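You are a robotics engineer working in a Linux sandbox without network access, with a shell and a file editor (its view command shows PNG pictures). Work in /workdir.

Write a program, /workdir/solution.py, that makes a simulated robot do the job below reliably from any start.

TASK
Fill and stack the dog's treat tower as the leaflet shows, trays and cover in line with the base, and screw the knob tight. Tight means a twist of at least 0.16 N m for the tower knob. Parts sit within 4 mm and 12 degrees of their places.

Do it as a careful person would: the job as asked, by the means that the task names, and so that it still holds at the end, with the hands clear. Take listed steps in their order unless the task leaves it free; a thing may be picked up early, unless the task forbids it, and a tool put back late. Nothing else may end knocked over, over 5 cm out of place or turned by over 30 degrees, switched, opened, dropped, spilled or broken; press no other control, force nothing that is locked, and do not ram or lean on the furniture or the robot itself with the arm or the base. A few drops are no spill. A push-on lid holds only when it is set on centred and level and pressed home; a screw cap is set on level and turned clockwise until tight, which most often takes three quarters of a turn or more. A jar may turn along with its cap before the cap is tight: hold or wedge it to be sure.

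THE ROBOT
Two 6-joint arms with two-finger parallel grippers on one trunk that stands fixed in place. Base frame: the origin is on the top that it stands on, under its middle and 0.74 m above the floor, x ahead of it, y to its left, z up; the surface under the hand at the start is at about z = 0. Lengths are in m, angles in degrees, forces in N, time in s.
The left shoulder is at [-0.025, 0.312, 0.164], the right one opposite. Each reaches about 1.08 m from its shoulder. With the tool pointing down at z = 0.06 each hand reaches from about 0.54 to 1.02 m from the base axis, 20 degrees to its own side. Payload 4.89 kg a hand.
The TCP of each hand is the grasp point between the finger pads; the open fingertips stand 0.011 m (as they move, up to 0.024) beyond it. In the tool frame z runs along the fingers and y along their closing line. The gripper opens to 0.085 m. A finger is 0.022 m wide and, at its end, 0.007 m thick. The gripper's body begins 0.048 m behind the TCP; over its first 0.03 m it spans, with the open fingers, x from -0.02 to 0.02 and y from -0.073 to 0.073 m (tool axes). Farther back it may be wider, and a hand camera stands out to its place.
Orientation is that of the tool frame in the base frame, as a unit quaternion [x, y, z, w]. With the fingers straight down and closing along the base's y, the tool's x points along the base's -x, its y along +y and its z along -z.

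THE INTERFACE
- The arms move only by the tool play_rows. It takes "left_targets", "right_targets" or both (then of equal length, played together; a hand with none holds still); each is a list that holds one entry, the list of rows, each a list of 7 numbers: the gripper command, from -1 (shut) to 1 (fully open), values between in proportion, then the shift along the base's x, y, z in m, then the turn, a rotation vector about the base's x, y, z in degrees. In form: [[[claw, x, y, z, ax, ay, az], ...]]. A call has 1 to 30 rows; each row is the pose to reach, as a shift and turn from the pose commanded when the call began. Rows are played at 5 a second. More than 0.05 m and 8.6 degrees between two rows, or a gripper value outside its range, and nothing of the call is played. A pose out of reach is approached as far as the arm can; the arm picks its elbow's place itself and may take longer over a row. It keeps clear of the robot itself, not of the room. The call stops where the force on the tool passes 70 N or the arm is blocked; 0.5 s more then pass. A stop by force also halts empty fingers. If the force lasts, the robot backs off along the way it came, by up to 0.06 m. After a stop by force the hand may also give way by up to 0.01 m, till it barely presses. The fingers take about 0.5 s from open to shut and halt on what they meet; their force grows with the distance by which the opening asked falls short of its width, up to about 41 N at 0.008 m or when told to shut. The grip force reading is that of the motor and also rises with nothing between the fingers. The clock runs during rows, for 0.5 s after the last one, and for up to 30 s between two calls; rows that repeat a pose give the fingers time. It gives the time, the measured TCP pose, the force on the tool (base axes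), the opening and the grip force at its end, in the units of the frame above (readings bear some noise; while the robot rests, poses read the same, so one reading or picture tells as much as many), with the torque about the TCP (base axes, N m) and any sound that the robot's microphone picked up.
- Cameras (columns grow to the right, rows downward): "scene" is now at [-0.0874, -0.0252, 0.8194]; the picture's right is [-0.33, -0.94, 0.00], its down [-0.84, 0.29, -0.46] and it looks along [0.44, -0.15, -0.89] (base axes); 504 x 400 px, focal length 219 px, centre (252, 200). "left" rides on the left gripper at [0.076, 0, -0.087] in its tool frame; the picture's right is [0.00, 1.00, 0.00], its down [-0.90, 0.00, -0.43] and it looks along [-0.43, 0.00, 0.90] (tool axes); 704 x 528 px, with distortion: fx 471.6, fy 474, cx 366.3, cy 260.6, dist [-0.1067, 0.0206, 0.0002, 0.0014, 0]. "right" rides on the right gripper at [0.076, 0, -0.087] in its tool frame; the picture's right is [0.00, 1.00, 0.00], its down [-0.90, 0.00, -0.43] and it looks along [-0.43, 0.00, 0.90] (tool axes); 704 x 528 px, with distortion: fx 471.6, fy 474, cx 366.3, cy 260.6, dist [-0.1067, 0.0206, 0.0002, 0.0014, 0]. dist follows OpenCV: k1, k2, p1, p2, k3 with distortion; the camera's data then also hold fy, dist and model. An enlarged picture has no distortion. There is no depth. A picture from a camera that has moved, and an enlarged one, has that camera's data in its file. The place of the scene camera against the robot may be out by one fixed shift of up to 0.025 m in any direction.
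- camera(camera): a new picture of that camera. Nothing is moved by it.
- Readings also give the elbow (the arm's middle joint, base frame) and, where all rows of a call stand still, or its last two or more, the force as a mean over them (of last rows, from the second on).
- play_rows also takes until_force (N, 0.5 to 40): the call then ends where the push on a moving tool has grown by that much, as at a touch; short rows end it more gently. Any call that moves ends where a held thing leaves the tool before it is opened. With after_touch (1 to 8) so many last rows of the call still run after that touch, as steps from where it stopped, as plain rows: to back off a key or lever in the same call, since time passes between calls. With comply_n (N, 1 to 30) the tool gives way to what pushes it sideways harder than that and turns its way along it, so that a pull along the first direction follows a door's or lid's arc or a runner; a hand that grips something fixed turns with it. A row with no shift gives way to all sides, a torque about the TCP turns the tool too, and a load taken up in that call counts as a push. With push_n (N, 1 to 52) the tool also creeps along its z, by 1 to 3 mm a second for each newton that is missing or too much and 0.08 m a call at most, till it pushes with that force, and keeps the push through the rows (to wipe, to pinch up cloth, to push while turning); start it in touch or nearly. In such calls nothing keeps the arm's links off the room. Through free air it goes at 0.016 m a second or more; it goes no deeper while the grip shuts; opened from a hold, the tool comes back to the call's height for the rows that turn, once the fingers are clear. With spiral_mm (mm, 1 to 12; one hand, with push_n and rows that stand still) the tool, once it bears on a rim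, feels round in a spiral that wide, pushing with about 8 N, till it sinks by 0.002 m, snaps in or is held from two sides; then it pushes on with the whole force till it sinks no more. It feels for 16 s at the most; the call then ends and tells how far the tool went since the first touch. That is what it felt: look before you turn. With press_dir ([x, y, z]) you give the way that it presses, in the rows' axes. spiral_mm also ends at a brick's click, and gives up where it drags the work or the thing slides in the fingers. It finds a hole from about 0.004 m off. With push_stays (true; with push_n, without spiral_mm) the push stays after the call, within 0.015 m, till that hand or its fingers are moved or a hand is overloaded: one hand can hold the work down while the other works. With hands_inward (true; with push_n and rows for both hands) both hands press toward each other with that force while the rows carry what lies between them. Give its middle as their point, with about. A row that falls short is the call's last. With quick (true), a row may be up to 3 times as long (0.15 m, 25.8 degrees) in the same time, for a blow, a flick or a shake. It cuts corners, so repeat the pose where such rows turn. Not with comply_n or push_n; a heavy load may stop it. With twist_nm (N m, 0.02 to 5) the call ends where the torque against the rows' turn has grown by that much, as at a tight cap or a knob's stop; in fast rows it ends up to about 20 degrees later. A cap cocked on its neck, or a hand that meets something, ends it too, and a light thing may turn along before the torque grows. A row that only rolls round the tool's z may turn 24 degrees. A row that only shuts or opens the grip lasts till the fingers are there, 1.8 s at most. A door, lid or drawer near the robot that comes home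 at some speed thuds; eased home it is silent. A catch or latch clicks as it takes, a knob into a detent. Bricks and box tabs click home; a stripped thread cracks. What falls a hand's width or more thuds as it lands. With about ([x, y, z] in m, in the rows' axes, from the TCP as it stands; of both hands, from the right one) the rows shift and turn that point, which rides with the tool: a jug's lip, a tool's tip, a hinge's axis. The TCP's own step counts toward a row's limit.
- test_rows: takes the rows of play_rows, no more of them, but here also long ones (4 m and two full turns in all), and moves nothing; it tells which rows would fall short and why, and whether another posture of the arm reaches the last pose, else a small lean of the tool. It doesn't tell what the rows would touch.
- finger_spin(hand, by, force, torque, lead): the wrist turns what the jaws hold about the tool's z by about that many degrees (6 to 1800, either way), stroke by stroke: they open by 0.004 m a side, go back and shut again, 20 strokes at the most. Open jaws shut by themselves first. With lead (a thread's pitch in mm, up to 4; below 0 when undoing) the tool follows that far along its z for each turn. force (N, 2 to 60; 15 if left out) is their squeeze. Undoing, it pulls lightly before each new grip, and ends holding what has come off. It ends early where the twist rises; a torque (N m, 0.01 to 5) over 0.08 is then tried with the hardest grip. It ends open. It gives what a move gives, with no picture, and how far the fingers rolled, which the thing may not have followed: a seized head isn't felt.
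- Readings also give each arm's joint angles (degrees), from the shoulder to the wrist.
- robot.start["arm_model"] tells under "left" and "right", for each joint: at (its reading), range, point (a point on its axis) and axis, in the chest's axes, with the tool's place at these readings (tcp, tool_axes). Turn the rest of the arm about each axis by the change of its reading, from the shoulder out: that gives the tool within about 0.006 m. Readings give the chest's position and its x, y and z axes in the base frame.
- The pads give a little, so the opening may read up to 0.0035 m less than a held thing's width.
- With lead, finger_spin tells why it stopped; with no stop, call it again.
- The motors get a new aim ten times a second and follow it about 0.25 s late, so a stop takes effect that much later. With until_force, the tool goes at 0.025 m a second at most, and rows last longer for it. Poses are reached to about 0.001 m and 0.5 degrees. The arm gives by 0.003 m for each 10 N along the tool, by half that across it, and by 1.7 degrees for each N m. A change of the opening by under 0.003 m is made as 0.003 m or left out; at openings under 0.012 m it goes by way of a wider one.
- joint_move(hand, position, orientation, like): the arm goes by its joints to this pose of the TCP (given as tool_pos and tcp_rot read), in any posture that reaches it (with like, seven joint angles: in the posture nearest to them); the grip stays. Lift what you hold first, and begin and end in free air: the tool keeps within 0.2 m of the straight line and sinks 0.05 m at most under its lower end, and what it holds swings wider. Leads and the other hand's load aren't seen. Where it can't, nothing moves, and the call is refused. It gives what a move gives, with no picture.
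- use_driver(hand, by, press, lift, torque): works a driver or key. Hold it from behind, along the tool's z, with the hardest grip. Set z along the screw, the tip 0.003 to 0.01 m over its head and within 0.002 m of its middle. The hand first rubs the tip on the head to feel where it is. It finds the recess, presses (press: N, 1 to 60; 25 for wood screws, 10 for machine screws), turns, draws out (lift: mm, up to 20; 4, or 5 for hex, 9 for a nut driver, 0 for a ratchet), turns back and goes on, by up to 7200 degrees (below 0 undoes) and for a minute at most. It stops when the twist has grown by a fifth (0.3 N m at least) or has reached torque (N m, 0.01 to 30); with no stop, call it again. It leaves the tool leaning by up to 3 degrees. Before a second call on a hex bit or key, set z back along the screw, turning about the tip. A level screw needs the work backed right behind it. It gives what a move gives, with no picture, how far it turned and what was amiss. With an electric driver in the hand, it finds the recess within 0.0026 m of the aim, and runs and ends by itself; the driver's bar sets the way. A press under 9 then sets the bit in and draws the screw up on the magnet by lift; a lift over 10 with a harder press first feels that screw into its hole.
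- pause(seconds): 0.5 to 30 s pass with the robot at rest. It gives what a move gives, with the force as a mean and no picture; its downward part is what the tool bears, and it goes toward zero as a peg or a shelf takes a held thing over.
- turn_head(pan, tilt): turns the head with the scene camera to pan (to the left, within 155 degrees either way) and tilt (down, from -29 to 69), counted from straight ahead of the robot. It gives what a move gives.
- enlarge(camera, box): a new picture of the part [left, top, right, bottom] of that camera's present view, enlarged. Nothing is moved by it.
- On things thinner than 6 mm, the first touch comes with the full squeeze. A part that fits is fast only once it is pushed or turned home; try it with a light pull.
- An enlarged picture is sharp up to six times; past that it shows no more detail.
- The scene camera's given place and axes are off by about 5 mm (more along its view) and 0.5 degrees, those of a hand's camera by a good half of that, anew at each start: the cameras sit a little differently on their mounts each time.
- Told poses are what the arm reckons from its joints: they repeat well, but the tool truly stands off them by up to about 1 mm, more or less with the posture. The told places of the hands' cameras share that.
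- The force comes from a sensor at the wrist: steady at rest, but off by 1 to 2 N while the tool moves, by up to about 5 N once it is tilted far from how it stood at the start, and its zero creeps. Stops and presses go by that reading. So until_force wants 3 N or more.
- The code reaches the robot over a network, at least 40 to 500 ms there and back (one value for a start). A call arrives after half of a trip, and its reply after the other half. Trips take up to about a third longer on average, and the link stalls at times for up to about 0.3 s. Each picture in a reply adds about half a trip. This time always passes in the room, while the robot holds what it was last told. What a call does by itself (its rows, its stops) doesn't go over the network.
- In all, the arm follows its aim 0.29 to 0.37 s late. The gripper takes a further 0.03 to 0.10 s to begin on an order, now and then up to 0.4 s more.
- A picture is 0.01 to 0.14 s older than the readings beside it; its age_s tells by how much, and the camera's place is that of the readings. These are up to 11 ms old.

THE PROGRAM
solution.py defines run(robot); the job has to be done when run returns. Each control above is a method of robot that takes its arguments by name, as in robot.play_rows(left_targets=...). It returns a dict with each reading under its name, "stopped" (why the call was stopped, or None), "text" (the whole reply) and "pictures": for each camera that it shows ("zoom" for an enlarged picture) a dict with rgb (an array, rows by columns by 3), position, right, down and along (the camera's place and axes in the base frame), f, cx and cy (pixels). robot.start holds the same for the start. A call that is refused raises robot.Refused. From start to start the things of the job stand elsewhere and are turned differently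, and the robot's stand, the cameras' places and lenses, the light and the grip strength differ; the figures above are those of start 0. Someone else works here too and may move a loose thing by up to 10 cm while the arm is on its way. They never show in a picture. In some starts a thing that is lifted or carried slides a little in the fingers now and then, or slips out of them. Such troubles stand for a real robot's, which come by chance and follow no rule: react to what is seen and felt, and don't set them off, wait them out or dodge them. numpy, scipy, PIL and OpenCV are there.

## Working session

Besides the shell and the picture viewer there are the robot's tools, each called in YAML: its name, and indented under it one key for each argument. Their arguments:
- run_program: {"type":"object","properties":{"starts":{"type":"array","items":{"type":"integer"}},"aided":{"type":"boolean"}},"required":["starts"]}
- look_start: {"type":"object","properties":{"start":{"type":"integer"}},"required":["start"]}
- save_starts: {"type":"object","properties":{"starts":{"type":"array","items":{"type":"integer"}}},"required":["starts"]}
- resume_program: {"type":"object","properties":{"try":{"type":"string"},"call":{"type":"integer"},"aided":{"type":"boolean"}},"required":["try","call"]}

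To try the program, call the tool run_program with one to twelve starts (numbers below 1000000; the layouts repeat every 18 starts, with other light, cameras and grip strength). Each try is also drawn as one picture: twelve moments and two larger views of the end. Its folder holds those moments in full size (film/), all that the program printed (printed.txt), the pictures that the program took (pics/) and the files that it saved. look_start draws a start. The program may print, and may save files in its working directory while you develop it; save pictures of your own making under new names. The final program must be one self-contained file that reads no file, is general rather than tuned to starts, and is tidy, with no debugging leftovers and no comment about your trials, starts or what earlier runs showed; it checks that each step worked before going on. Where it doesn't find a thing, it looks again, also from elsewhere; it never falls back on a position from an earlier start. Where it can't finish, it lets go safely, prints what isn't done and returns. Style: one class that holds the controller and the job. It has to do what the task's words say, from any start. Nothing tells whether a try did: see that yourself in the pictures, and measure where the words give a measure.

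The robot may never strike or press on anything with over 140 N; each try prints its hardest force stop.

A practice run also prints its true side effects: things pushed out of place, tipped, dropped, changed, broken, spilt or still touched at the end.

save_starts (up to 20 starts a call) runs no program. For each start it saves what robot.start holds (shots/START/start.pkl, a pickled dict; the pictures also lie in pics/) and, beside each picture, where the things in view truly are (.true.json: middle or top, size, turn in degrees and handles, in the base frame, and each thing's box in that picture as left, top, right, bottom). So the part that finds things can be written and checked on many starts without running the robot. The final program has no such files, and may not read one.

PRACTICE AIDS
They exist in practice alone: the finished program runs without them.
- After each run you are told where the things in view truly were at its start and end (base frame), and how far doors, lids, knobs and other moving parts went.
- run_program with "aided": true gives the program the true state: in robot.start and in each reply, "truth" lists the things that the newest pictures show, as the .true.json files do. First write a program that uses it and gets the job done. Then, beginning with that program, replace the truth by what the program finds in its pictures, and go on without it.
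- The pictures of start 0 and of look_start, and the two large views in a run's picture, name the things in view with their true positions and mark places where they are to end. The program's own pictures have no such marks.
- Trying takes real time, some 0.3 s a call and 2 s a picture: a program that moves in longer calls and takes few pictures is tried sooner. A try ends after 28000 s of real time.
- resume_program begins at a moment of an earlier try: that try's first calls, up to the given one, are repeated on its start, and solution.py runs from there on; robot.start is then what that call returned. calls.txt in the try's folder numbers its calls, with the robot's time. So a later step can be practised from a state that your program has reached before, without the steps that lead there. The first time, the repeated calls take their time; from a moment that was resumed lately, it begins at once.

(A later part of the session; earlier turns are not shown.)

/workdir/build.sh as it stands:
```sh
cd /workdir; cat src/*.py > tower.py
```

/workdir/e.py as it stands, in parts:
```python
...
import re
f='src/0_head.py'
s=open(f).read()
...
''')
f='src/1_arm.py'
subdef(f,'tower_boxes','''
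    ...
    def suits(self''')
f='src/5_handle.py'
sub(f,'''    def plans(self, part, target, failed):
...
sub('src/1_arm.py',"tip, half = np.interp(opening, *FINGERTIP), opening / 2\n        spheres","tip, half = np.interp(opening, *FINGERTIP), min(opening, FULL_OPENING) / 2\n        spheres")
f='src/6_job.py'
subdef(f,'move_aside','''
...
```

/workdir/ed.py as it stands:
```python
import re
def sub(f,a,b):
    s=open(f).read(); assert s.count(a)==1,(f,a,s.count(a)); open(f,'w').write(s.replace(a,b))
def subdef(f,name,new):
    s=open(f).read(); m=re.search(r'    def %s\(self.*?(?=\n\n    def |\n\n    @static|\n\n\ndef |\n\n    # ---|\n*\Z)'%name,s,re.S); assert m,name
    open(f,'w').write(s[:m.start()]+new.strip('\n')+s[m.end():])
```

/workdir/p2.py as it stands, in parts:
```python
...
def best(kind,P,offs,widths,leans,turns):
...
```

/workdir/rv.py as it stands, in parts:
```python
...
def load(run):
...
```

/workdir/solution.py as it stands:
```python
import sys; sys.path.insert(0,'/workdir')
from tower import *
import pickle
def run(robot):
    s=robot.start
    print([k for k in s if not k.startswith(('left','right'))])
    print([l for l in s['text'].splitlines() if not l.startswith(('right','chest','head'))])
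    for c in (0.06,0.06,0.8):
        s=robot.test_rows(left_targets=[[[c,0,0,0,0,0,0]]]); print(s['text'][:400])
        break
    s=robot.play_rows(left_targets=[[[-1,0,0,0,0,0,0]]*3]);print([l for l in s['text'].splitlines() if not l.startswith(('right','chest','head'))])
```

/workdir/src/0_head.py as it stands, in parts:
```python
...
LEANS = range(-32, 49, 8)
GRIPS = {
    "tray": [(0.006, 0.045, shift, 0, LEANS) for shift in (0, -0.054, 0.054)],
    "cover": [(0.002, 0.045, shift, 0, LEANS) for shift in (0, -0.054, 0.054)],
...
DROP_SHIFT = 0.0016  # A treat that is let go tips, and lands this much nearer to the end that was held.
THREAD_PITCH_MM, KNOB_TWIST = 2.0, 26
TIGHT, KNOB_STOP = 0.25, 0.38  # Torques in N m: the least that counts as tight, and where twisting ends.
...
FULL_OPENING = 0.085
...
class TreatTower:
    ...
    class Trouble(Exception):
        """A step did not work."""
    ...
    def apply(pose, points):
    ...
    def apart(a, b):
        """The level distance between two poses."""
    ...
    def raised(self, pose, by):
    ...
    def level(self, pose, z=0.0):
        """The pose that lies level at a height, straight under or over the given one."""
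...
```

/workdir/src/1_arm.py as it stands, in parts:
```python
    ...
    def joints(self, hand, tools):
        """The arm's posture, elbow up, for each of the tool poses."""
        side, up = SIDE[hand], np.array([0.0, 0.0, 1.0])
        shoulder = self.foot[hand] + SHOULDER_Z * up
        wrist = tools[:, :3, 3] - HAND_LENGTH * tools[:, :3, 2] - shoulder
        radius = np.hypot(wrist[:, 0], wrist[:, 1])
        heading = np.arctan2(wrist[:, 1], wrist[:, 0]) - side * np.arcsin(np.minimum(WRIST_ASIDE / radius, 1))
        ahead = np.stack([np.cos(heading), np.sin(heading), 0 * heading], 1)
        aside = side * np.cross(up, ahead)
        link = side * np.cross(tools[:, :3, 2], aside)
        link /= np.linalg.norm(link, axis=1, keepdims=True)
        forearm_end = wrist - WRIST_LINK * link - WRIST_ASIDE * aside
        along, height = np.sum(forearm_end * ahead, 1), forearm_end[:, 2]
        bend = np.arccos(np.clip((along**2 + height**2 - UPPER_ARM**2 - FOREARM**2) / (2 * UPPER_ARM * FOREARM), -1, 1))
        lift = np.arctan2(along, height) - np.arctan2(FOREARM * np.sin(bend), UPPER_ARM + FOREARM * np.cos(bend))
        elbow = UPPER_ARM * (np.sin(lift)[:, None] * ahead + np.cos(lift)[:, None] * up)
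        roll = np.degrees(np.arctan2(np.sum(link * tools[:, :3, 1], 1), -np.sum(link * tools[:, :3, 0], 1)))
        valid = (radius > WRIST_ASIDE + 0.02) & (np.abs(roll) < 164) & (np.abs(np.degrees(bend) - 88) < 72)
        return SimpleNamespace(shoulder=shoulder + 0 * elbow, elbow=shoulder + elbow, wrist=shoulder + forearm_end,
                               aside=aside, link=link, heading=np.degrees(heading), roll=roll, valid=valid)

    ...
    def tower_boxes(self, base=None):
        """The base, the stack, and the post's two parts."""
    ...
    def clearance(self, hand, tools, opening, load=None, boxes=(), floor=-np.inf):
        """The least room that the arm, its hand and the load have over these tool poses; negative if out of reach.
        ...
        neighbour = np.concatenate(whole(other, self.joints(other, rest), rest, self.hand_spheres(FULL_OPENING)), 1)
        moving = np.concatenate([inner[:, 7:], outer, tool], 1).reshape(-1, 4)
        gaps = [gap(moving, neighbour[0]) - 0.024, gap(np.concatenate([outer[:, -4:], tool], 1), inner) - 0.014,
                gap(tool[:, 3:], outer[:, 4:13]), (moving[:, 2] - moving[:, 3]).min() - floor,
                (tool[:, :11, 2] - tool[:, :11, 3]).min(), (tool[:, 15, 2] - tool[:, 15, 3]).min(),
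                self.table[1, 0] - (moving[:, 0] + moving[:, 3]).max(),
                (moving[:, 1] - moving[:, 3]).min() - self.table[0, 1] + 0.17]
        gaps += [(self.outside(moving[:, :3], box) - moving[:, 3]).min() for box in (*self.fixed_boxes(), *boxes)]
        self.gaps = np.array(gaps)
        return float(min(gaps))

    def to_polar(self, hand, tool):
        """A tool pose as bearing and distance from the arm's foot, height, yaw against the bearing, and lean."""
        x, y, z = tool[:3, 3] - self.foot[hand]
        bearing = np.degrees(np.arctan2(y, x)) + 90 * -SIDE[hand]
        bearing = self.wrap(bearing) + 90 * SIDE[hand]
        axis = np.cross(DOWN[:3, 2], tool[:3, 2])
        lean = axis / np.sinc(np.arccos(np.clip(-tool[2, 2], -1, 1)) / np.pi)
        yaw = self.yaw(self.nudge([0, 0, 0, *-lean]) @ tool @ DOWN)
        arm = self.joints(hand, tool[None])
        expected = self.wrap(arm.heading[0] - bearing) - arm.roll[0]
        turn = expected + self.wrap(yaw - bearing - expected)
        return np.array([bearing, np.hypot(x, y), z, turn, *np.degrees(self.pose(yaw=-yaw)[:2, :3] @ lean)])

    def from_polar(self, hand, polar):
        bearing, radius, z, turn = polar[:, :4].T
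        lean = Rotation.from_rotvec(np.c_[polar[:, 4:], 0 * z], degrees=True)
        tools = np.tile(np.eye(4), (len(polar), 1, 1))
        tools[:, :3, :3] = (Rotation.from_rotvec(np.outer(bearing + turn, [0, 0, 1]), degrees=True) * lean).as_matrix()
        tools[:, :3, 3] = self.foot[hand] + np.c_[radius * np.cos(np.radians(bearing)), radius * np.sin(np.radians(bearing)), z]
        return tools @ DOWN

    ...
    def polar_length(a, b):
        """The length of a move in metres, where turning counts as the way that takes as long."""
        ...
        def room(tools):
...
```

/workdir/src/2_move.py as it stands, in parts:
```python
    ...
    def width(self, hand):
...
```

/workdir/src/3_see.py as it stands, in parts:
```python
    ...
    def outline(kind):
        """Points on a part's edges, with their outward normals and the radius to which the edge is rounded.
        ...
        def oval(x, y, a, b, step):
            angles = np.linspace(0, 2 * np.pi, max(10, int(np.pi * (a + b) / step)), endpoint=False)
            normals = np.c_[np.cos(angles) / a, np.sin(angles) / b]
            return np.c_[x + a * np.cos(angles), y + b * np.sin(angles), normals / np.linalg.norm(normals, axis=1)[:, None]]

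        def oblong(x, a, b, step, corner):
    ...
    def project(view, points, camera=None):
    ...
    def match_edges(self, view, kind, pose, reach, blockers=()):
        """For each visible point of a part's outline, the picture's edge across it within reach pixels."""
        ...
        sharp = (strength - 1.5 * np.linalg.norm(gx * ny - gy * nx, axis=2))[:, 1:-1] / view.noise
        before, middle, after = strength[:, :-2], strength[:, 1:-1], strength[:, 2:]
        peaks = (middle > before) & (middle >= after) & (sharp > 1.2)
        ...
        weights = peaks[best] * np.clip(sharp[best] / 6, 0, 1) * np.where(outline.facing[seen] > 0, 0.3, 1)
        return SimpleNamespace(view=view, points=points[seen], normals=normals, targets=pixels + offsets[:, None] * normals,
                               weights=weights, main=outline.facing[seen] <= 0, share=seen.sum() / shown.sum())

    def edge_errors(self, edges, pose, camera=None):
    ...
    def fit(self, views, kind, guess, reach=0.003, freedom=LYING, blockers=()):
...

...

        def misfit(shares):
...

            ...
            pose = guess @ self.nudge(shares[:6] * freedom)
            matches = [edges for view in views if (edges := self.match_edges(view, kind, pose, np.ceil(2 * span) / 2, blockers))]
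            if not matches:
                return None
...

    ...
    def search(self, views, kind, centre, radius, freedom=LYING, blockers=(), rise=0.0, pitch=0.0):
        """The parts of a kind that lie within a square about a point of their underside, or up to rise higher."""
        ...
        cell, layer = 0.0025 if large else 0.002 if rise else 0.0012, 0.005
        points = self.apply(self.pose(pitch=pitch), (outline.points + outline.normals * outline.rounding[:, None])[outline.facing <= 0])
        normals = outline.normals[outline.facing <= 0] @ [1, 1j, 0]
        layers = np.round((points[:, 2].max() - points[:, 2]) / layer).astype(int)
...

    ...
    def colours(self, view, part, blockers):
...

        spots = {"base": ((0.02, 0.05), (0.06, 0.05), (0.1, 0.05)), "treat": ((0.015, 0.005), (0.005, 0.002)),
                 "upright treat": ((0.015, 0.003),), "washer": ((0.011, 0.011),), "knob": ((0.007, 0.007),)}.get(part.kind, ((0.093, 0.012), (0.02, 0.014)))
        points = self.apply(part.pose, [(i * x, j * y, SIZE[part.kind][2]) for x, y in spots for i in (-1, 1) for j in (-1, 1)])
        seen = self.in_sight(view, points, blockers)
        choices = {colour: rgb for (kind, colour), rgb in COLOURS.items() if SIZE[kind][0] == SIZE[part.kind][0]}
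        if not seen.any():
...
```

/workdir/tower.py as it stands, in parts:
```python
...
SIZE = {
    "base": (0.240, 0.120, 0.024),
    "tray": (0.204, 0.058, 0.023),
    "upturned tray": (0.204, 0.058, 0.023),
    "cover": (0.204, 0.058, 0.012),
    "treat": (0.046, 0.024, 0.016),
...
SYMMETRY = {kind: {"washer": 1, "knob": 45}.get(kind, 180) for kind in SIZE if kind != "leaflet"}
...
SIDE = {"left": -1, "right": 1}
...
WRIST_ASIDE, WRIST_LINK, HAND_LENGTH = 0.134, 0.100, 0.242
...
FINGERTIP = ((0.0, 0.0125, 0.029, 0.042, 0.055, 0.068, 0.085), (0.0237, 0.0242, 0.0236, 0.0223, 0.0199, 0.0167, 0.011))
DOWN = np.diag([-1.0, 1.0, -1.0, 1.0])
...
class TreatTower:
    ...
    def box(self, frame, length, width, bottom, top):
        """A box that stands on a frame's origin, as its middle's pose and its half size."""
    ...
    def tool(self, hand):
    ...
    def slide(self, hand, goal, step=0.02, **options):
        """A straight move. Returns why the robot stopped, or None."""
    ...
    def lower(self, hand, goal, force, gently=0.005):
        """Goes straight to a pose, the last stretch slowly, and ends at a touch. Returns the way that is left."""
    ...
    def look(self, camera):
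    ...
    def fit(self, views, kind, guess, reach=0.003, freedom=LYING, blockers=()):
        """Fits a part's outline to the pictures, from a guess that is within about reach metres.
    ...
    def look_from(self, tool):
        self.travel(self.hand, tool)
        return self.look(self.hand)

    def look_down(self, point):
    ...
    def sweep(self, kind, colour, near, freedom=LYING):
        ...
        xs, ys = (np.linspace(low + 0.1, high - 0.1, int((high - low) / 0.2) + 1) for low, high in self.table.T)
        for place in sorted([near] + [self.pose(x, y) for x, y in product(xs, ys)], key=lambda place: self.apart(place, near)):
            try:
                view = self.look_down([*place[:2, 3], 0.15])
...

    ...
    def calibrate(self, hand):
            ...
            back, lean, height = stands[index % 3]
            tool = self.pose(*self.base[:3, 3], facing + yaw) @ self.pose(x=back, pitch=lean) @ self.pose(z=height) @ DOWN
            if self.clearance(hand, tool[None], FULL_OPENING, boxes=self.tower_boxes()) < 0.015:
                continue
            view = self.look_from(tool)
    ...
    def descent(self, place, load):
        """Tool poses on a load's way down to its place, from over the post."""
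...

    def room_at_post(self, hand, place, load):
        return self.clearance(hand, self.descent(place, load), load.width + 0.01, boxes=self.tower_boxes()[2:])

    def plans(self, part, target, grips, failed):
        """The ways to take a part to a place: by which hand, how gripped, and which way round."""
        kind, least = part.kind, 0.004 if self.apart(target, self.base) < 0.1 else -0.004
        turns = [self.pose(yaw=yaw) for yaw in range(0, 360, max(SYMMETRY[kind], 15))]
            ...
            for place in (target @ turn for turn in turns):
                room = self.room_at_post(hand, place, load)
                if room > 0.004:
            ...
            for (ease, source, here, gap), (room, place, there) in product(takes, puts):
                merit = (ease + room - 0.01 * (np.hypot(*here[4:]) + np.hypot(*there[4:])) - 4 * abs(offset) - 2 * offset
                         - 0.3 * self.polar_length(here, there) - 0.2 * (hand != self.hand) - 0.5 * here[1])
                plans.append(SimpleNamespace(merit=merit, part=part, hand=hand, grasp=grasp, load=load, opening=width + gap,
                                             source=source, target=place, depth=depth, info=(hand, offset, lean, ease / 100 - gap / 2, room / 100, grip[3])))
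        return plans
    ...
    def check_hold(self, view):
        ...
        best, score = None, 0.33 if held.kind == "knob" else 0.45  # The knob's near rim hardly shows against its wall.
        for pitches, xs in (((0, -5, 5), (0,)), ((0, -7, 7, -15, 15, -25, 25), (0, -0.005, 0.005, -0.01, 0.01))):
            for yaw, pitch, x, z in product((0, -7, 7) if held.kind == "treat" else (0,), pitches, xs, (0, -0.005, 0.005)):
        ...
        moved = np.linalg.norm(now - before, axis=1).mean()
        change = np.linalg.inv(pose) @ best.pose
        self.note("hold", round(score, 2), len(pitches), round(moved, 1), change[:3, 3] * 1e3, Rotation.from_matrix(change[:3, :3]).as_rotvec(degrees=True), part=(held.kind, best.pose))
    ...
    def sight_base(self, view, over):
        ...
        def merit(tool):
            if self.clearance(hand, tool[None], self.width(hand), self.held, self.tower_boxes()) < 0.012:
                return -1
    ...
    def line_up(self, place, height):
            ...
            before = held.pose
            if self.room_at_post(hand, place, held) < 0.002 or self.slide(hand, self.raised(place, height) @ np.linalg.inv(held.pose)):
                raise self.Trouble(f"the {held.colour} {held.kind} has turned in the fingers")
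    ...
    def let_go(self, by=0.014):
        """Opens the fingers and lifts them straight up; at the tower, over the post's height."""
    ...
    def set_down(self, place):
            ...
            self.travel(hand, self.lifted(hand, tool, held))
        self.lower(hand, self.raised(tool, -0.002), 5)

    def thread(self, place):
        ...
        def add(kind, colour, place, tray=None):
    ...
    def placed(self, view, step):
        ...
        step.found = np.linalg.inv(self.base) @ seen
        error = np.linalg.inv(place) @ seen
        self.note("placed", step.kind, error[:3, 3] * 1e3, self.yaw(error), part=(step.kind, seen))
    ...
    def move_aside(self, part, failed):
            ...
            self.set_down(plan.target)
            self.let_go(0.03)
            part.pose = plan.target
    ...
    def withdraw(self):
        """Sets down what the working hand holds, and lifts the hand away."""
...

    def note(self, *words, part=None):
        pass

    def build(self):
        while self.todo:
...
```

```bash
cd /workdir && grep -E "TROUBLE|plan |SNAP purple|Error" runs/030_start36/log.txt | cut -c1-200; cat runs/030_start36/printed.txt | tail -3; echo; for d in runs/02[0-9]_start*; do grep -H -E " plan " $d/log.txt 2>/dev/null; done | python3 -c "
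import sys,re
for l in sys.stdin:
    m=re.search(r\"runs/(\S+)/log.*plan (\w+) (\w+) \('(\w+)', (\S+), (\S+), (\S+), ([-\d.]+)\",l)
    if m and (float(m[7])<0.012 ): print(m.groups())
" | tail -60
```

```text
27 62s c26 TROUBLE the base is not where it was seen 85.20 [ 236.9 -125.1  219.8]
97 187s c114 plan blue tray ('left', -0.054, -24.0, 0.02, 0.016, 0.0) [196.5 -79.4  24. ]
120 269s c119 plan beige treat ('left', -0.014, -8.0, 0.02, 0.016, 0.0) [ 152.2 -116.9   28. ]
139 305s c122 plan beige treat ('left', -0.014, -16.0, 0.02, 0.016, 0.0) [240.6 -41.8  28. ]
159 342s c125 plan yellow tray ('left', -0.054, -16.0, 0.02, 0.016, 0.0) [196.4 -79.1  47. ]
180 386s c129 plan red treat ('left', -0.014, 0.0, 0.02, 0.016, 0.0) [ 152.3 -117.    51. ]
199 418s c132 plan red treat ('right', 0.014, 0.0, 0.02, 0.015, 0.0) [240.7 -41.8  51. ]
222 469s c135 SNAP purple tray
222 469s c135 plan purple tray ('right', 0.054, 48.0, 0.006, 0.016, 0.0) [195.4 -78.1  70. ]
227 480s c136 TROUBLE the fingers met something at the purple tray 69.50 [ 203.6 -391.    46. ]
249 527s c189 plan purple tray ('right', 0.0, 32.0, 0.015, 0.016, 90.0) [ 335. -240.    0.]
249 527s c189 TROUBLE 1.0235294117647054 is not a number from -1 to 1 83.60 [195.3 -77.8 213.2]
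271 577s c241 plan purple tray ('right', 0.0, 32.0, 0.011, 0.016, 90.0) [ 335. -240.    0.]
271 577s c242 TROUBLE 1.0235294117647054 is not a number from -1 to 1 83.60 [195.  -78.1 213.2]
293 626s c293 plan purple tray ('right', 0.0, 32.0, 0.007, 0.016, 90.0) [ 335. -240.    0.]
293 626s c293 TROUBLE 1.0235294117647054 is not a number from -1 to 1 83.60 [195.8 -78.8 213.4]
315 675s c346 plan purple tray ('right', 0.0, 32.0, 0.003, 0.016, 90.0) [ 335. -240.    0.]
315 675s c346 TROUBLE 1.0235294117647054 is not a number from -1 to 1 83.60 [195.1 -77.1 213.8]
337 725s c398 plan purple tray ('left', 0.0, -8.0, 0.002, 0.016, 90.0) [ 335. -240.    0.]
338 732s c399 TROUBLE 1.0235294117647054 is not a number from -1 to 1 36.70 [-62.7 236.9 699.8]
358 774s c453 plan purple tray ('left', 0.0, -8.0, -0.002, 0.016, 90.0) [ 335. -240.    0.]
358 774s c453 TROUBLE 1.0235294117647054 is not a number from -1 to 1 85.20 [194.8 -77.7 212.9]
380 826s c505 plan purple tray ('right', 0.0, 32.0, -0.001, 0.016, 90.0) [ 335. -240.    0.]
381 835s c506 TROUBLE 1.0235294117647054 is not a number from -1 to 1 83.60 [ -62.6 -237.1  699.2]
Stopped because 1.0235294117647054 is not a number from -1 to 1.
Not done: purple tray, green treat, green treat, teal tray, brown treat, brown treat, orange cover, white washer, red knob

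('021_start8', 'beige', 'treat', 'right', '-0.014', '-8.0', '0.01', '0.016')
('021_start8', 'red', 'treat', 'right', '-0.014', '0.0', '0.011', '0.016')
('023_start15', 'red', 'treat', 'left', '-0.014', '0.0', '0.002', '0.016')
('023_start16', 'green', 'treat', 'right', '-0.014', '0.0', '0.011', '0.016')
('023_start17', 'brown', 'treat', 'left', '-0.014', '0.0', '0.011', '0.016')
('023_start2', 'beige', 'treat', 'right', '0.014', '16.0', '0.008', '0.014')
('023_start2', 'white', 'washer', 'right', '0.0', '24.0', '0.002', '0.011')
('023_start23', 'red', 'treat', 'right', '0.014', '0.0', '0.011', '0.015')
('023_start23', 'green', 'treat', 'right', '-0.014', '-8.0', '0.009', '0.016')
('023_start27', 'beige', 'treat', 'left', '-0.014', '-8.0', '0.004', '0.016')
('023_start27', 'red', 'treat', 'left', '-0.014', '-24.0', '0.007', '0.016')
('023_start27', 'white', 'washer', 'left', '0.0', '-32.0', '0.01', '0.011')
('023_start27', 'white', 'washer', 'left', '0.0', '-32.0', '0.01', '0.011')
('023_start30', 'yellow', 'tray', 'right', '-0.054', '-24.0', '0.004', '0.016')
('023_start4', 'beige', 'treat', 'left', '-0.014', '-8.0', '0.006', '0.016')
('023_start4', 'beige', 'treat', 'left', '0.014', '24.0', '0.004', '0.016')
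('023_start4', 'red', 'treat', 'right', '-0.014', '8.0', '0.01', '0.016')
('025_start18', 'purple', 'tray', 'right', '0.054', '48.0', '0.007', '0.016')
('025_start18', 'purple', 'tray', 'right', '0.054', '48.0', '0.003', '0.016')
('025_start18', 'purple', 'tray', 'left', '-0.085', '-16.0', '0.009', '0.016')
('025_start18', 'purple', 'tray', 'left', '0.085', '16.0', '0.009', '0.016')
('027_start1001', 'beige', 'treat', 'right', '-0.014', '-8.0', '0.008', '0.016')
('027_start1001', 'beige', 'treat', 'left', '-0.014', '-8.0', '0.008', '0.016')
('027_start1001', 'beige', 'treat', 'left', '-0.014', '-8.0', '0.009', '0.016')
('027_start1001', 'beige', 'treat', 'left', '0.014', '24.0', '0.009', '0.016')
('027_start1001', 'beige', 'treat', 'left', '-0.014', '-32.0', '0.009', '0.016')
('027_start1003', 'red', 'treat', 'right', '-0.014', '0.0', '0.009', '0.016')
('027_start1003', 'red', 'treat', 'right', '-0.014', '0.0', '0.009', '0.016')
('027_start22', 'beige', 'treat', 'right', '-0.014', '-8.0', '0.003', '0.016')
('027_start24', 'beige', 'treat', 'right', '0.014', '24.0', '0.01', '0.016')
('027_start24', 'beige', 'treat', 'right', '0.014', '48.0', '0.002', '0.016')
('027_start24', 'beige', 'treat', 'right', '0.014', '48.0', '-0.003', '0.016')
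('027_start24', 'beige', 'treat', 'right', '0.014', '48.0', '-0.008', '0.016')
('027_start24', 'beige', 'treat', 'right', '0.014', '48.0', '-0.013', '0.016')
('027_start24', 'beige', 'treat', 'right', '0.014', '48.0', '-0.018', '0.016')
('027_start36', 'purple', 'tray', 'right', '0.054', '48.0', '0.006', '0.016')
('027_start36', 'purple', 'tray', 'right', '0.054', '48.0', '0.002', '0.016')
('027_start36', 'purple', 'tray', 'right', '0.054', '48.0', '-0.003', '0.016')
('027_start36', 'purple', 'tray', 'right', '0.054', '48.0', '-0.007', '0.016')
('027_start36', 'purple', 'tray', 'right', '0.054', '48.0', '-0.013', '0.016')
('027_start41', 'red', 'treat', 'right', '0.014', '0.0', '0.011', '0.015')
('027_start41', 'green', 'treat', 'right', '-0.014', '-8.0', '0.008', '0.016')
('028_start24', 'beige', 'treat', 'right', '0.014', '24.0', '0.01', '0.016')
('028_start24', 'green', 'treat', 'right', '-0.014', '-24.0', '0.004', '0.016')
('028_start36', 'purple', 'tray', 'right', '0.054', '48.0', '0.005', '0.016')
('028_start36', 'purple', 'tray', 'right', '0.054', '48.0', '0.001', '0.016')
('028_start36', 'purple', 'tray', 'right', '0.054', '48.0', '-0.001', '0.016')
('028_start36', 'purple', 'tray', 'right', '0.054', '48.0', '-0.003', '0.016')
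('028_start48', 'yellow', 'tray', 'right', '-0.054', '-16.0', '0.004', '0.016')
('028_start54', 'purple', 'tray', 'right', '0.054', '48.0', '0.006', '0.016')
('028_start56', 'beige', 'treat', 'right', '0.014', '16.0', '0.009', '0.014')
('028_start58', 'beige', 'treat', 'right', '-0.014', '-8.0', '0.005', '0.016')
('028_start58', 'red', 'knob', 'right', '0.0', '0.0', '0.005', '0.016')
('028_start59', 'red', 'treat', 'left', '-0.014', '0.0', '0.011', '0.016')
('028_start59', 'green', 'treat', 'right', '-0.014', '-8.0', '0.006', '0.016')
('028_start60', 'beige', 'treat', 'right', '-0.014', '24.0', '0.01', '0.016')
('028_start62', 'beige', 'treat', 'right', '-0.014', '-8.0', '0.01', '0.016')
('028_start62', 'beige', 'treat', 'right', '-0.014', '-8.0', '0.007', '0.016')
('029_start65', 'green', 'treat', 'left', '-0.014', '-24.0', '0.008', '0.016')
('029_start68', 'beige', 'treat', 'right', '0.014', '0.0', '0.009', '0.016')
```

```bash
cd /workdir && cp -r src src_031 && python3 - <<'E'
from ed import *
sub('src/1_arm.py',"""        link /= np.linalg.norm(link, axis=1, keepdims=True)
""","""        spread = np.linalg.norm(link, axis=1)
        link /= spread[:, None]
""")
sub('src/1_arm.py',"""(np.abs(np.degrees(bend) - 88) < 72)
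""","""(np.abs(np.degrees(bend) - 88) < 72) & (spread > 0.6)
""")
sub('src/0_head.py','''"tray": [(0.006, 0.045, shift, 0, LEANS) for''','''"tray": [(0.006, 0.045, shift, 0, LEANS[:-1]) for''')
sub('src/5_handle.py','''    def room_at_post(self, hand, place, load):
        return self.clearance(hand, self.descent(place, load), load.width + 0.01, boxes=self.tower_boxes()[2:])
''','''    def room_at(self, hand, place, load):
        """The room that the hand has on its way down to a place, and as it lets go there."""
        opening = load.width + (0.01 if self.at_tower(place) else WIDE_RELEASE)
        return self.clearance(hand, self.descent(place, load), min(opening, FULL_OPENING), boxes=self.tower_boxes()[2:])

    def at_tower(self, place):
        return self.apart(place, self.base) < 0.1
''')
sub('src/5_handle.py',"0.004 if self.apart(target, self.base) < 0.1 else -0.004","0.004 if self.at_tower(target) else -0.004")
sub('src/5_handle.py',"room = self.room_at_post(hand, place, load)","room = self.room_at(hand, place, load)")
sub('src/5_handle.py',"if self.room_at_post(hand, place, held)","if self.room_at(hand, place, held)")
sub('src/5_handle.py','''        self.lower(hand, self.raised(tool, -0.002), 5)
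''','''        above = self.tool(hand)
        if self.lower(hand, self.raised(tool, -0.002), 5) > 0.006 and not self.state["stopped"]:
            self.slide(hand, above)
            raise self.Trouble(f"the {hand} hand can't set the {held.colour} {held.kind} down")
''')
sub('src/6_job.py',"self.let_go(0.03)","self.let_go(WIDE_RELEASE)")
sub('src/0_head.py',"THREAD_PITCH_MM,","WIDE_RELEASE = 0.03  # By how much the fingers open to leave a part room to topple.\nTHREAD_PITCH_MM,")
sub('src/6_job.py',"                self.look(self.hand)\n                self.withdraw()","                self.note(\"LOOK\", self.look(self.hand).noise)\n                self.withdraw()")
E
./build.sh
cat > mkfinal.py <<'E'
import re,sys
s=open('/workdir/tower.py').read()
s=s.replace('''    def note(self, *words, part=None):
        pass

''','')
s=re.sub(r'(?m)^ *self\.note\(.*\n','',s)
s=re.sub(r'(?m)^.*# DEV\n','',s)
s=re.sub(r', info=\(hand, offset.*?grip\[3\]\)','',s)
s=s.rstrip('\n')+'\n'
open(sys.argv[1] if len(sys.argv)>1 else '/workdir/final.py','w').write(s)
compile(s,'final','exec')
for i,l in enumerate(s.split('\n'),1):
    if len(l)>120: print(i,len(l))
E
python3 - <<'E'
import sys; sys.path.insert(0,'/workdir')
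from ed import *
sub('/workdir/src/1_arm.py',"self.gaps = np.array(gaps)","self.gaps = np.array(gaps)  # DEV")
sub('/workdir/src/5_handle.py',"change = np.linalg.inv(pose) @ best.pose","change = np.linalg.inv(pose) @ best.pose  # DEV")
sub('/workdir/src/6_job.py',"error = np.linalg.inv(place) @ seen","error = np.linalg.inv(place) @ seen  # DEV")
E
./build.sh; python3 mkfinal.py | wc -l; python3 -m pyflakes final.py; cp harness.py solution.py
```

```text
41
python3.13: No module named pyflakes
```

```bash
cd /workdir && grep -n '.\{121,\}' src/*.py | grep -v 'self.note(' | awk -F: '{printf "%s:%s:", $1,$2; $1="";$2=""; print}' | cut -c5-
```

```text
1_arm.py:21:          valid = (radius > WRIST_ASIDE + 0.02) & (np.abs(roll) < 164) & (np.abs(np.degrees(bend) - 88) < 72) & (spread > 0.6)
1_arm.py:94:                   self.box(self.pose(x=0.015, pitch=-13), 0.058, 0.058, 0, 0.8), self.box(self.pose(x=-0.15), 0.2, 0.18, 0.69, 0.96)]
1_arm.py:150:          tools[ ,  3, 3] = self.foot[hand] + np.c_[radius * np.cos(np.radians(bearing)), radius * np.sin(np.radians(bearing)), z]
1_arm.py:167:                  checked[i, j] = room(self.from_polar(hand, np.linspace(stops[i], stops[j], int(costs[i, j] / 0.015) + 1)))
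3_see.py:11:              return np.c_[x + a * np.cos(angles), y + b * np.sin(angles), normals / np.linalg.norm(normals, axis=1)[ , None]]
3_see.py:56:          """A picture with its camera's corrected pose, its colour gradients, and boxes for what of the robot stands in it."""
3_see.py:66:              own += [self.box(shoulder, 0.12, 0.12, 0, 0.225), self.box(shoulder @ self.pose(y=SIDE[camera] * 0.13), 0.12, 0.15, 0.105, 0.225)]
3_see.py:70:                  own += [self.box(self.tool(camera) @ self.pose(y=side * (half + aside)), length, thickness, tip - back, tip - front)
3_see.py:74:              rgb=picture["rgb"], tone=tone, gradient=gradient, noise=np.median(np.linalg.norm(gradient[0][  4,   4], axis=2)),
3_see.py:136:          return SimpleNamespace(view=view, points=points[seen], normals=normals, targets=pixels + offsets[ , None] * normals,
3_see.py:140:          return np.sum((self.project(edges.view, self.apply(pose, edges.points), camera) - edges.targets) * edges.normals, 1)
3_see.py:146:          The result has the pose, the share of the outline in sight and the share of that which matches; or it is None."""
3_see.py:157:              matches = [edges for view in views if (edges  = self.match_edges(view, kind, pose, np.ceil(2 * span) / 2, blockers))]
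3_see.py:169:                                 score=hits[main].sum() / max(main.sum(), 12), share=sum(edges.share for edges in matches) / len(views))
3_see.py:184:          points = self.apply(self.pose(pitch=pitch), (outline.points + outline.normals * outline.rounding[ , None])[outline.facing <= 0])
3_see.py:194:          turns = list(product(np.arange(0, 360 if pitch else SYMMETRY[kind], 3 if large else 7.5), range(int(rise / layer) + 1)))
3_see.py:199:              np.add.at(stencils, (layers, cells.imag.astype(int), cells.real.astype(int)), (normals * turn) ** 2 / len(points))
3_see.py:217:          """How unlike a part is to each colour that parts of its size have. Hue counts most, as gloss leaves it alone."""
3_see.py:222:              return np.array([*tint / (strength + 0.1 * max(rgb)), 0.2 * np.log(strength + 4), 0.2 * np.log(max(rgb) + 8)])
3_see.py:225:                   "upright treat"  ((0.015, 0.003),), "washer"  ((0.011, 0.011),), "knob"  ((0.007, 0.007),)}.get(part.kind, ((0.093, 0.012), (0.02, 0.014)))
3_see.py:226:          points = self.apply(part.pose, [(i * x, j * y, SIZE[part.kind][2]) for x, y in spots for i in (-1, 1) for j in (-1, 1)])
4_find.py:39:                  corners = self.project(whole, np.array([(x + i, y + j, 0) for i in (-0.19, 0.19) for j in (-0.21, 0.21)]))
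4_find.py:94:              clear = [tool for tool in tools if self.clearance(hand, tool[None], FULL_OPENING, boxes=self.tower_boxes()) > 0.014]
4_find.py:136:          for place in sorted([near] + [self.pose(x, y) for x, y in product(xs, ys)], key=lambda place  self.apart(place, near)) 
4_find.py:180:          """Finds how a hand's camera sits on its mount and how its wrist is off, from pictures of the base from all round."""
4_find.py:187:              tool = self.pose(*self.base[ 3, 3], facing + yaw) @ self.pose(x=back, pitch=lean) @ self.pose(z=height) @ DOWN
5_handle.py:12:          corners = product((-0.011, 0.011), (-opening / 2 - 0.007, opening / 2 + 0.007), [np.interp(opening, *FINGERTIP)])
5_handle.py:49:                  room = min(self.clearance(hand, tools, width + gap, boxes=around), self.clearance(hand, tools, width, load) + 0.01, 0.02)
5_handle.py:50:                  room -= 0.004 * sum(plan.hand == hand and np.allclose(plan.source @ plan.grasp, tools[0], atol=0.2) for plan in failed)
5_handle.py:54:                  merit = (ease + room - 0.01 * (np.hypot(*here[4 ]) + np.hypot(*there[4 ])) - 4 * abs(offset) - 2 * offset
5_handle.py:56:                  plans.append(SimpleNamespace(merit=merit, part=part, hand=hand, grasp=grasp, load=load, opening=width + gap,
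5_handle.py:57:                                               source=source, target=place, depth=depth, info=(hand, offset, lean, ease / 100 - gap / 2, room / 100, grip[3])))
5_handle.py:80:          return next((pose for pose in poses if self.clearance(hand, pose[None], opening, load, self.tower_boxes()) > 0.012), poses[-1])
5_handle.py:142:              for yaw, pitch, x, z in product((0, -7, 7) if held.kind == "treat" else (0,), pitches, xs, (0, -0.005, 0.005)) 
5_handle.py:145:                  merit = fit.score - 0.1 * any((yaw, pitch, x, z)) - 10 * abs(x) - 4 * abs(z) - 0.002 * abs(pitch) if fit else 0
5_handle.py:199:              if self.room_at(hand, place, held) < 0.002 or self.slide(hand, self.raised(place, height) @ np.linalg.inv(held.pose)) 
5_handle.py:232:          Where the part lands on the post's sloping shoulder, the hand gives way toward the middle and tries further on."""
5_handle.py:299:              return min(self.clearance(hand, ends, self.opening[hand]), 0.02) - 1e-5 * abs(self.joints(hand, ends).roll[0])
6_job.py:48:          """Lays a part on a free place of the table, the right way up if that can be done. Returns whether it is moved."""
6_job.py:63:          """Moves a step's part aside if, where it was last handled, it lies aslant, on its side or on top of something."""
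6_job.py:69:                  known, self.loose = self.loose, [other for other in self.loose if all(other is not one for one in mistaken)]
6_job.py:123:                  self.lower(self.hand, self.level(self.tool(self.hand) @ self.held.pose) @ np.linalg.inv(self.held.pose), 5)
```

```bash
cd /workdir && python3 - <<'E'
from ed import *
A,S,F,H,J=('src/%s.py'%n for n in('1_arm','3_see','4_find','5_handle','6_job'))
sub(A,"""        valid = (radius > WRIST_ASIDE + 0.02) & (np.abs(roll) < 164) & (np.abs(np.degrees(bend) - 88) < 72) & (spread > 0.6)
""","""        valid = (radius > WRIST_ASIDE + 0.02) & (np.abs(np.degrees(bend) - 88) < 72)
        valid &= (np.abs(roll) < 164) & (spread > 0.6)
""")
sub(A,"0.058, 0.058, 0, 0.8), self.box(","0.058, 0.058, 0, 0.8),\n                 self.box(")
sub(A,"""        tools[:, :3, 3] = self.foot[hand] + np.c_[radius * np.cos(np.radians(bearing)), radius * np.sin(np.radians(bearing)), z]
""","""        bearing = np.radians(bearing)
        tools[:, :3, 3] = self.foot[hand] + np.c_[radius * np.cos(bearing), radius * np.sin(bearing), z]
""")
sub(A,"""                checked[i, j] = room(self.from_polar(hand, np.linspace(stops[i], stops[j], int(costs[i, j] / 0.015) + 1)))
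""","""                between = np.linspace(stops[i], stops[j], int(costs[i, j] / 0.015) + 1)
                checked[i, j] = room(self.from_polar(hand, between))
""")
sub(S,"""            return np.c_[x + a * np.cos(angles), y + b * np.sin(angles), normals / np.linalg.norm(normals, axis=1)[:, None]]
""","""            normals /= np.linalg.norm(normals, axis=1)[:, None]
            return np.c_[x + a * np.cos(angles), y + b * np.sin(angles), normals]
""")
subdef(S,'view','''
    def own_boxes(self, hand):
        """Boxes round what a hand's camera may see of the robot: the shoulder and the fingers."""
        tool, half = self.tool(hand), self.width(hand) / 2
        tip = np.interp(2 * half, *FINGERTIP)
        shoulder = self.pose(*self.foot[hand], self.joints(hand, tool[None]).heading[0])
        boxes = [self.box(shoulder, 0.12, 0.12, 0, 0.225),
                 self.box(shoulder @ self.pose(y=SIDE[hand] * 0.13), 0.12, 0.15, 0.105, 0.225)]
        for side in (-1, 1):
            boxes += [self.box(tool @ self.pose(y=side * (half + 0.004)), 0.024, 0.011, tip - 0.045, tip + 0.001),
                      self.box(tool @ self.pose(y=side * (half + 0.016)), 0.034, 0.036, tip - 0.09, tip - 0.036)]
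        return boxes

    def view(self, picture, camera):
        """A picture with its camera's corrected pose and its colour gradients."""
        told = np.eye(4)
        told[:3, :3] = Rotation.from_matrix(np.c_[picture["right"], picture["down"], picture["along"]]).as_matrix()
        told[:3, 3] = picture["position"]
        if camera in SIDE:
            pose = self.tool(camera) @ np.linalg.inv(self.told(camera)) @ told @ self.mount[camera]
        else:
            pose = self.pose(*self.scene_shift) @ told
        tone = cv2.GaussianBlur(np.log(picture["rgb"].astype(np.float32) + 24), (0, 0), 0.8)
        gradient = [cv2.Sobel(tone, cv2.CV_32F, i, 1 - i, scale=0.125) for i in (1, 0)]
        return SimpleNamespace(
            rgb=picture["rgb"], tone=tone, gradient=gradient,
            noise=np.median(np.linalg.norm(gradient[0][::4, ::4], axis=2)),
            told=told, pose=pose, own=self.own_boxes(camera) if camera in SIDE else [],
            matrix=np.array([[picture["f"], 0, picture["cx"]], [0, picture.get("fy", picture["f"]), picture["cy"]]]),
            dist=picture.get("dist", np.zeros(5)))
''')
sub(S,"""        return SimpleNamespace(view=view, points=points[seen], normals=normals, targets=pixels + offsets[:, None] * normals,
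                               weights=weights, main=outline.facing[seen] <= 0, share=seen.sum() / shown.sum())
""","""        return SimpleNamespace(view=view, points=points[seen], normals=normals, weights=weights,
                               targets=pixels + offsets[:, None] * normals,
                               main=outline.facing[seen] <= 0, share=seen.sum() / shown.sum())
""")
sub(S,"""        return np.sum((self.project(edges.view, self.apply(pose, edges.points), camera) - edges.targets) * edges.normals, 1)
""","""        pixels = self.project(edges.view, self.apply(pose, edges.points), camera)
        return np.sum((pixels - edges.targets) * edges.normals, 1)
""")
sub(S,"The result has the pose, the share of the outline in sight and the share of that which matches; or it is None.","The result has the pose, the share of the outline in sight and how much of that matches; or it is None.")
sub(S,"""            matches = [edges for view in views if (edges := self.match_edges(view, kind, pose, np.ceil(2 * span) / 2, blockers))]
""","""            matches = [self.match_edges(view, kind, pose, np.ceil(2 * span) / 2, blockers) for view in views]
            matches = list(filter(None, matches))
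""")
sub(S,"max(main.sum(), 12), share=","max(main.sum(), 12),\n                               share=")
sub(S,"""        points = self.apply(self.pose(pitch=pitch), (outline.points + outline.normals * outline.rounding[:, None])[outline.facing <= 0])
""","""        points = (outline.points + outline.normals * outline.rounding[:, None])[outline.facing <= 0]
        points = self.apply(self.pose(pitch=pitch), points)
""")
sub(S,"""        turns = list(product(np.arange(0, 360 if pitch else SYMMETRY[kind], 3 if large else 7.5), range(int(rise / layer) + 1)))
""","""        yaws = np.arange(0, 360 if pitch else SYMMETRY[kind], 3 if large else 7.5)
        turns = list(product(yaws, range(int(rise / layer) + 1)))
""")
sub(S,"""            np.add.at(stencils, (layers, cells.imag.astype(int), cells.real.astype(int)), (normals * turn) ** 2 / len(points))
""","""            slots = layers, cells.imag.astype(int), cells.real.astype(int)
            np.add.at(stencils, slots, (normals * turn) ** 2 / len(points))
""")
sub(S,"How unlike a part is to each colour that parts of its size have. Hue counts most, as gloss leaves it alone.","How unlike a part is to each colour that parts of its size have. Hue counts most: gloss leaves it alone.")
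sub(S,"""            return np.array([*tint / (strength + 0.1 * max(rgb)), 0.2 * np.log(strength + 4), 0.2 * np.log(max(rgb) + 8)])
""","""            return np.r_[tint / (strength + 0.1 * max(rgb)), 0.2 * np.log([strength + 4, max(rgb) + 8])]
""")
sub(S,"""                 "upright treat": ((0.015, 0.003),), "washer": ((0.011, 0.011),), "knob": ((0.007, 0.007),)}.get(part.kind, ((0.093, 0.012), (0.02, 0.014)))
        points = self.apply(part.pose, [(i * x, j * y, SIZE[part.kind][2]) for x, y in spots for i in (-1, 1) for j in (-1, 1)])
""","""                 "upright treat": ((0.015, 0.003),), "washer": ((0.011, 0.011),), "knob": ((0.007, 0.007),)}
        spots, top = spots.get(part.kind, ((0.093, 0.012), (0.02, 0.014))), SIZE[part.kind][2]
        points = self.apply(part.pose, [(i * x, j * y, top) for x, y in spots for i in (-1, 1) for j in (-1, 1)])
""")
sub(F,"""                corners = self.project(whole, np.array([(x + i, y + j, 0) for i in (-0.19, 0.19) for j in (-0.21, 0.21)]))
""","""                corners = self.project(whole, np.array(list(product((x - 0.19, x + 0.19), (y - 0.21, y + 0.21), [0]))))
""")
sub(F,"""            clear = [tool for tool in tools if self.clearance(hand, tool[None], FULL_OPENING, boxes=self.tower_boxes()) > 0.014]
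""","""            clear = [tool for tool in tools if self.room_in(hand, tool, FULL_OPENING) > 0.014]
""")
sub(A,'''    def to_polar(self''','''    def room_in(self, hand, tool, opening, load=None):
        """The room that the arm has in one pose, the tower counted in."""
        return self.clearance(hand, tool[None], opening, load, self.tower_boxes())

    def to_polar(self''')
sub(F,"""        for place in sorted([near] + [self.pose(x, y) for x, y in product(xs, ys)], key=lambda place: self.apart(place, near)):
""","""        places = [near] + [self.pose(x, y) for x, y in product(xs, ys)]
        for place in sorted(places, key=lambda place: self.apart(place, near)):
""")
sub(F,"Finds how a hand's camera sits on its mount and how its wrist is off, from pictures of the base from all round.","Finds how a hand's camera sits and how its wrist is off, from pictures of the base from all round.")
sub(F,"""            tool = self.pose(*self.base[:3, 3], facing + yaw) @ self.pose(x=back, pitch=lean) @ self.pose(z=height) @ DOWN
            if self.clearance(hand, tool[None], FULL_OPENING, boxes=self.tower_boxes()) < 0.015:
""","""            stand = self.pose(x=back, pitch=lean) @ self.pose(z=height)
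            tool = self.pose(*self.base[:3, 3], facing + yaw) @ stand @ DOWN
            if self.room_in(hand, tool, FULL_OPENING) < 0.015:
""")
sub(H,"""        corners = product((-0.011, 0.011), (-opening / 2 - 0.007, opening / 2 + 0.007), [np.interp(opening, *FINGERTIP)])
""","""        outer = opening / 2 + 0.007
        corners = product((-0.011, 0.011), (-outer, outer), [np.interp(opening, *FINGERTIP)])
""")
sub(H,"""                room = min(self.clearance(hand, tools, width + gap, boxes=around), self.clearance(hand, tools, width, load) + 0.01, 0.02)
                room -= 0.004 * sum(plan.hand == hand and np.allclose(plan.source @ plan.grasp, tools[0], atol=0.2) for plan in failed)
""","""                room = min(self.clearance(hand, tools, width + gap, boxes=around),
                           self.clearance(hand, tools, width, load) + 0.01, 0.02)
                room -= 0.004 * sum(plan.hand == hand and np.allclose(plan.source @ plan.grasp, tools[0], atol=0.2)
                                    for plan in failed)
""")
sub(H,"""                merit = (ease + room - 0.01 * (np.hypot(*here[4:]) + np.hypot(*there[4:])) - 4 * abs(offset) - 2 * offset
                         - 0.3 * self.polar_length(here, there) - 0.2 * (hand != self.hand) - 0.5 * here[1])
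                plans.append(SimpleNamespace(merit=merit, part=part, hand=hand, grasp=grasp, load=load, opening=width + gap,
                                             source=source, target=place, depth=depth, info=""","""                awkward = 0.01 * (np.hypot(*here[4:]) + np.hypot(*there[4:])) + 4 * abs(offset) + 2 * offset
                far = 0.3 * self.polar_length(here, there) + 0.2 * (hand != self.hand) + 0.5 * here[1]
                plans.append(SimpleNamespace(merit=ease + room - awkward - far, part=part, hand=hand, grasp=grasp,
                                             load=load, opening=width + gap, source=source, target=place, depth=depth, info=""")
sub(H,"""if self.clearance(hand, pose[None], opening, load, self.tower_boxes()) > 0.012), poses[-1])""","""if self.room_in(hand, pose, opening, load) > 0.012), poses[-1])""")
sub(H,"""if self.clearance(hand, tool[None], self.width(hand), self.held, self.tower_boxes()) < 0.012:""","""if self.room_in(hand, tool, self.width(hand), self.held) < 0.012:""")
sub(H,"""        for pitches, xs in (((0, -5, 5), (0,)),""","""        yaws = (0, -7, 7) if held.kind == "treat" else (0,)
        for pitches, xs in (((0, -5, 5), (0,)),""")
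sub(H,"""product((0, -7, 7) if held.kind == "treat" else (0,), pitches""","""product(yaws, pitches""")
sub(H,"""                merit = fit.score - 0.1 * any((yaw, pitch, x, z)) - 10 * abs(x) - 4 * abs(z) - 0.002 * abs(pitch) if fit else 0
                if merit > score:
                    best, score = fit, merit
""","""                doubt = 0.1 * any((yaw, pitch, x, z)) + 10 * abs(x) + 4 * abs(z) + 0.002 * abs(pitch)
                if fit is not None and fit.score - doubt > score:
                    best, score = fit, fit.score - doubt
""")
sub(H,"""            if self.room_at(hand, place, held) < 0.002 or self.slide(hand, self.raised(place, height) @ np.linalg.inv(held.pose)):
""","""            tool = self.raised(place, height) @ np.linalg.inv(held.pose)
            if self.room_at(hand, place, held) < 0.002 or self.slide(hand, tool):
""")
sub(H,"Where the part lands on the post's sloping shoulder, the hand gives way toward the middle and tries further on.","Where the part lands on the post's sloping shoulder, the hand gives way toward the middle and tries again.")
sub(H,"""            return min(self.clearance(hand, ends, self.opening[hand]), 0.02) - 1e-5 * abs(self.joints(hand, ends).roll[0])
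""","""            room = min(self.clearance(hand, ends, self.opening[hand]), 0.02)
            return room - 1e-5 * abs(self.joints(hand, ends).roll[0])
""")
sub(J,"Lays a part on a free place of the table, the right way up if that can be done. Returns whether it is moved.","Lays a part on a free place of the table, the right way up if it can. Returns whether it is moved.")
sub(J,"Moves a step's part aside if, where it was last handled, it lies aslant, on its side or on top of something.","Moves a step's part aside if, where it was last handled, it lies aslant, on its side or on something.")
sub(J,"""                known, self.loose = self.loose, [other for other in self.loose if all(other is not one for one in mistaken)]
""","""                known = self.loose
                self.loose = [other for other in known if all(other is not one for one in mistaken)]
""")
sub(J,"""                self.lower(self.hand, self.level(self.tool(self.hand) @ self.held.pose) @ np.linalg.inv(self.held.pose), 5)
""","""                below = self.level(self.tool(self.hand) @ self.held.pose)
                self.lower(self.hand, below @ np.linalg.inv(self.held.pose), 5)
""")
E
./build.sh; python3 mkfinal.py; wc final.py; python3 - <<'E'
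import ast,re
s=open('/workdir/final.py').read()
for n in re.findall(r'(?m)^([A-Z_, ]+) =',s):
    for k in n.split(','):
        k=k.strip()
        if len(re.findall(r'\b%s\b'%k,s))<2: print('unused',k)
for k in re.findall(r'def (\w+)',s):
    if len(re.findall(r'\b%s\b'%k,s))<2: print('unused',k)
for k in set(re.findall(r'self\.(\w+) =',s)):
    if len(re.findall(r'self\.%s\b'%k,s))<2: print('unused attr',k)
E
```

```text
 1435  9428 80160 final.py
unused __init__
```

```bash
cd /workdir && cp final.py solution.py
```

```text
(no output)
```

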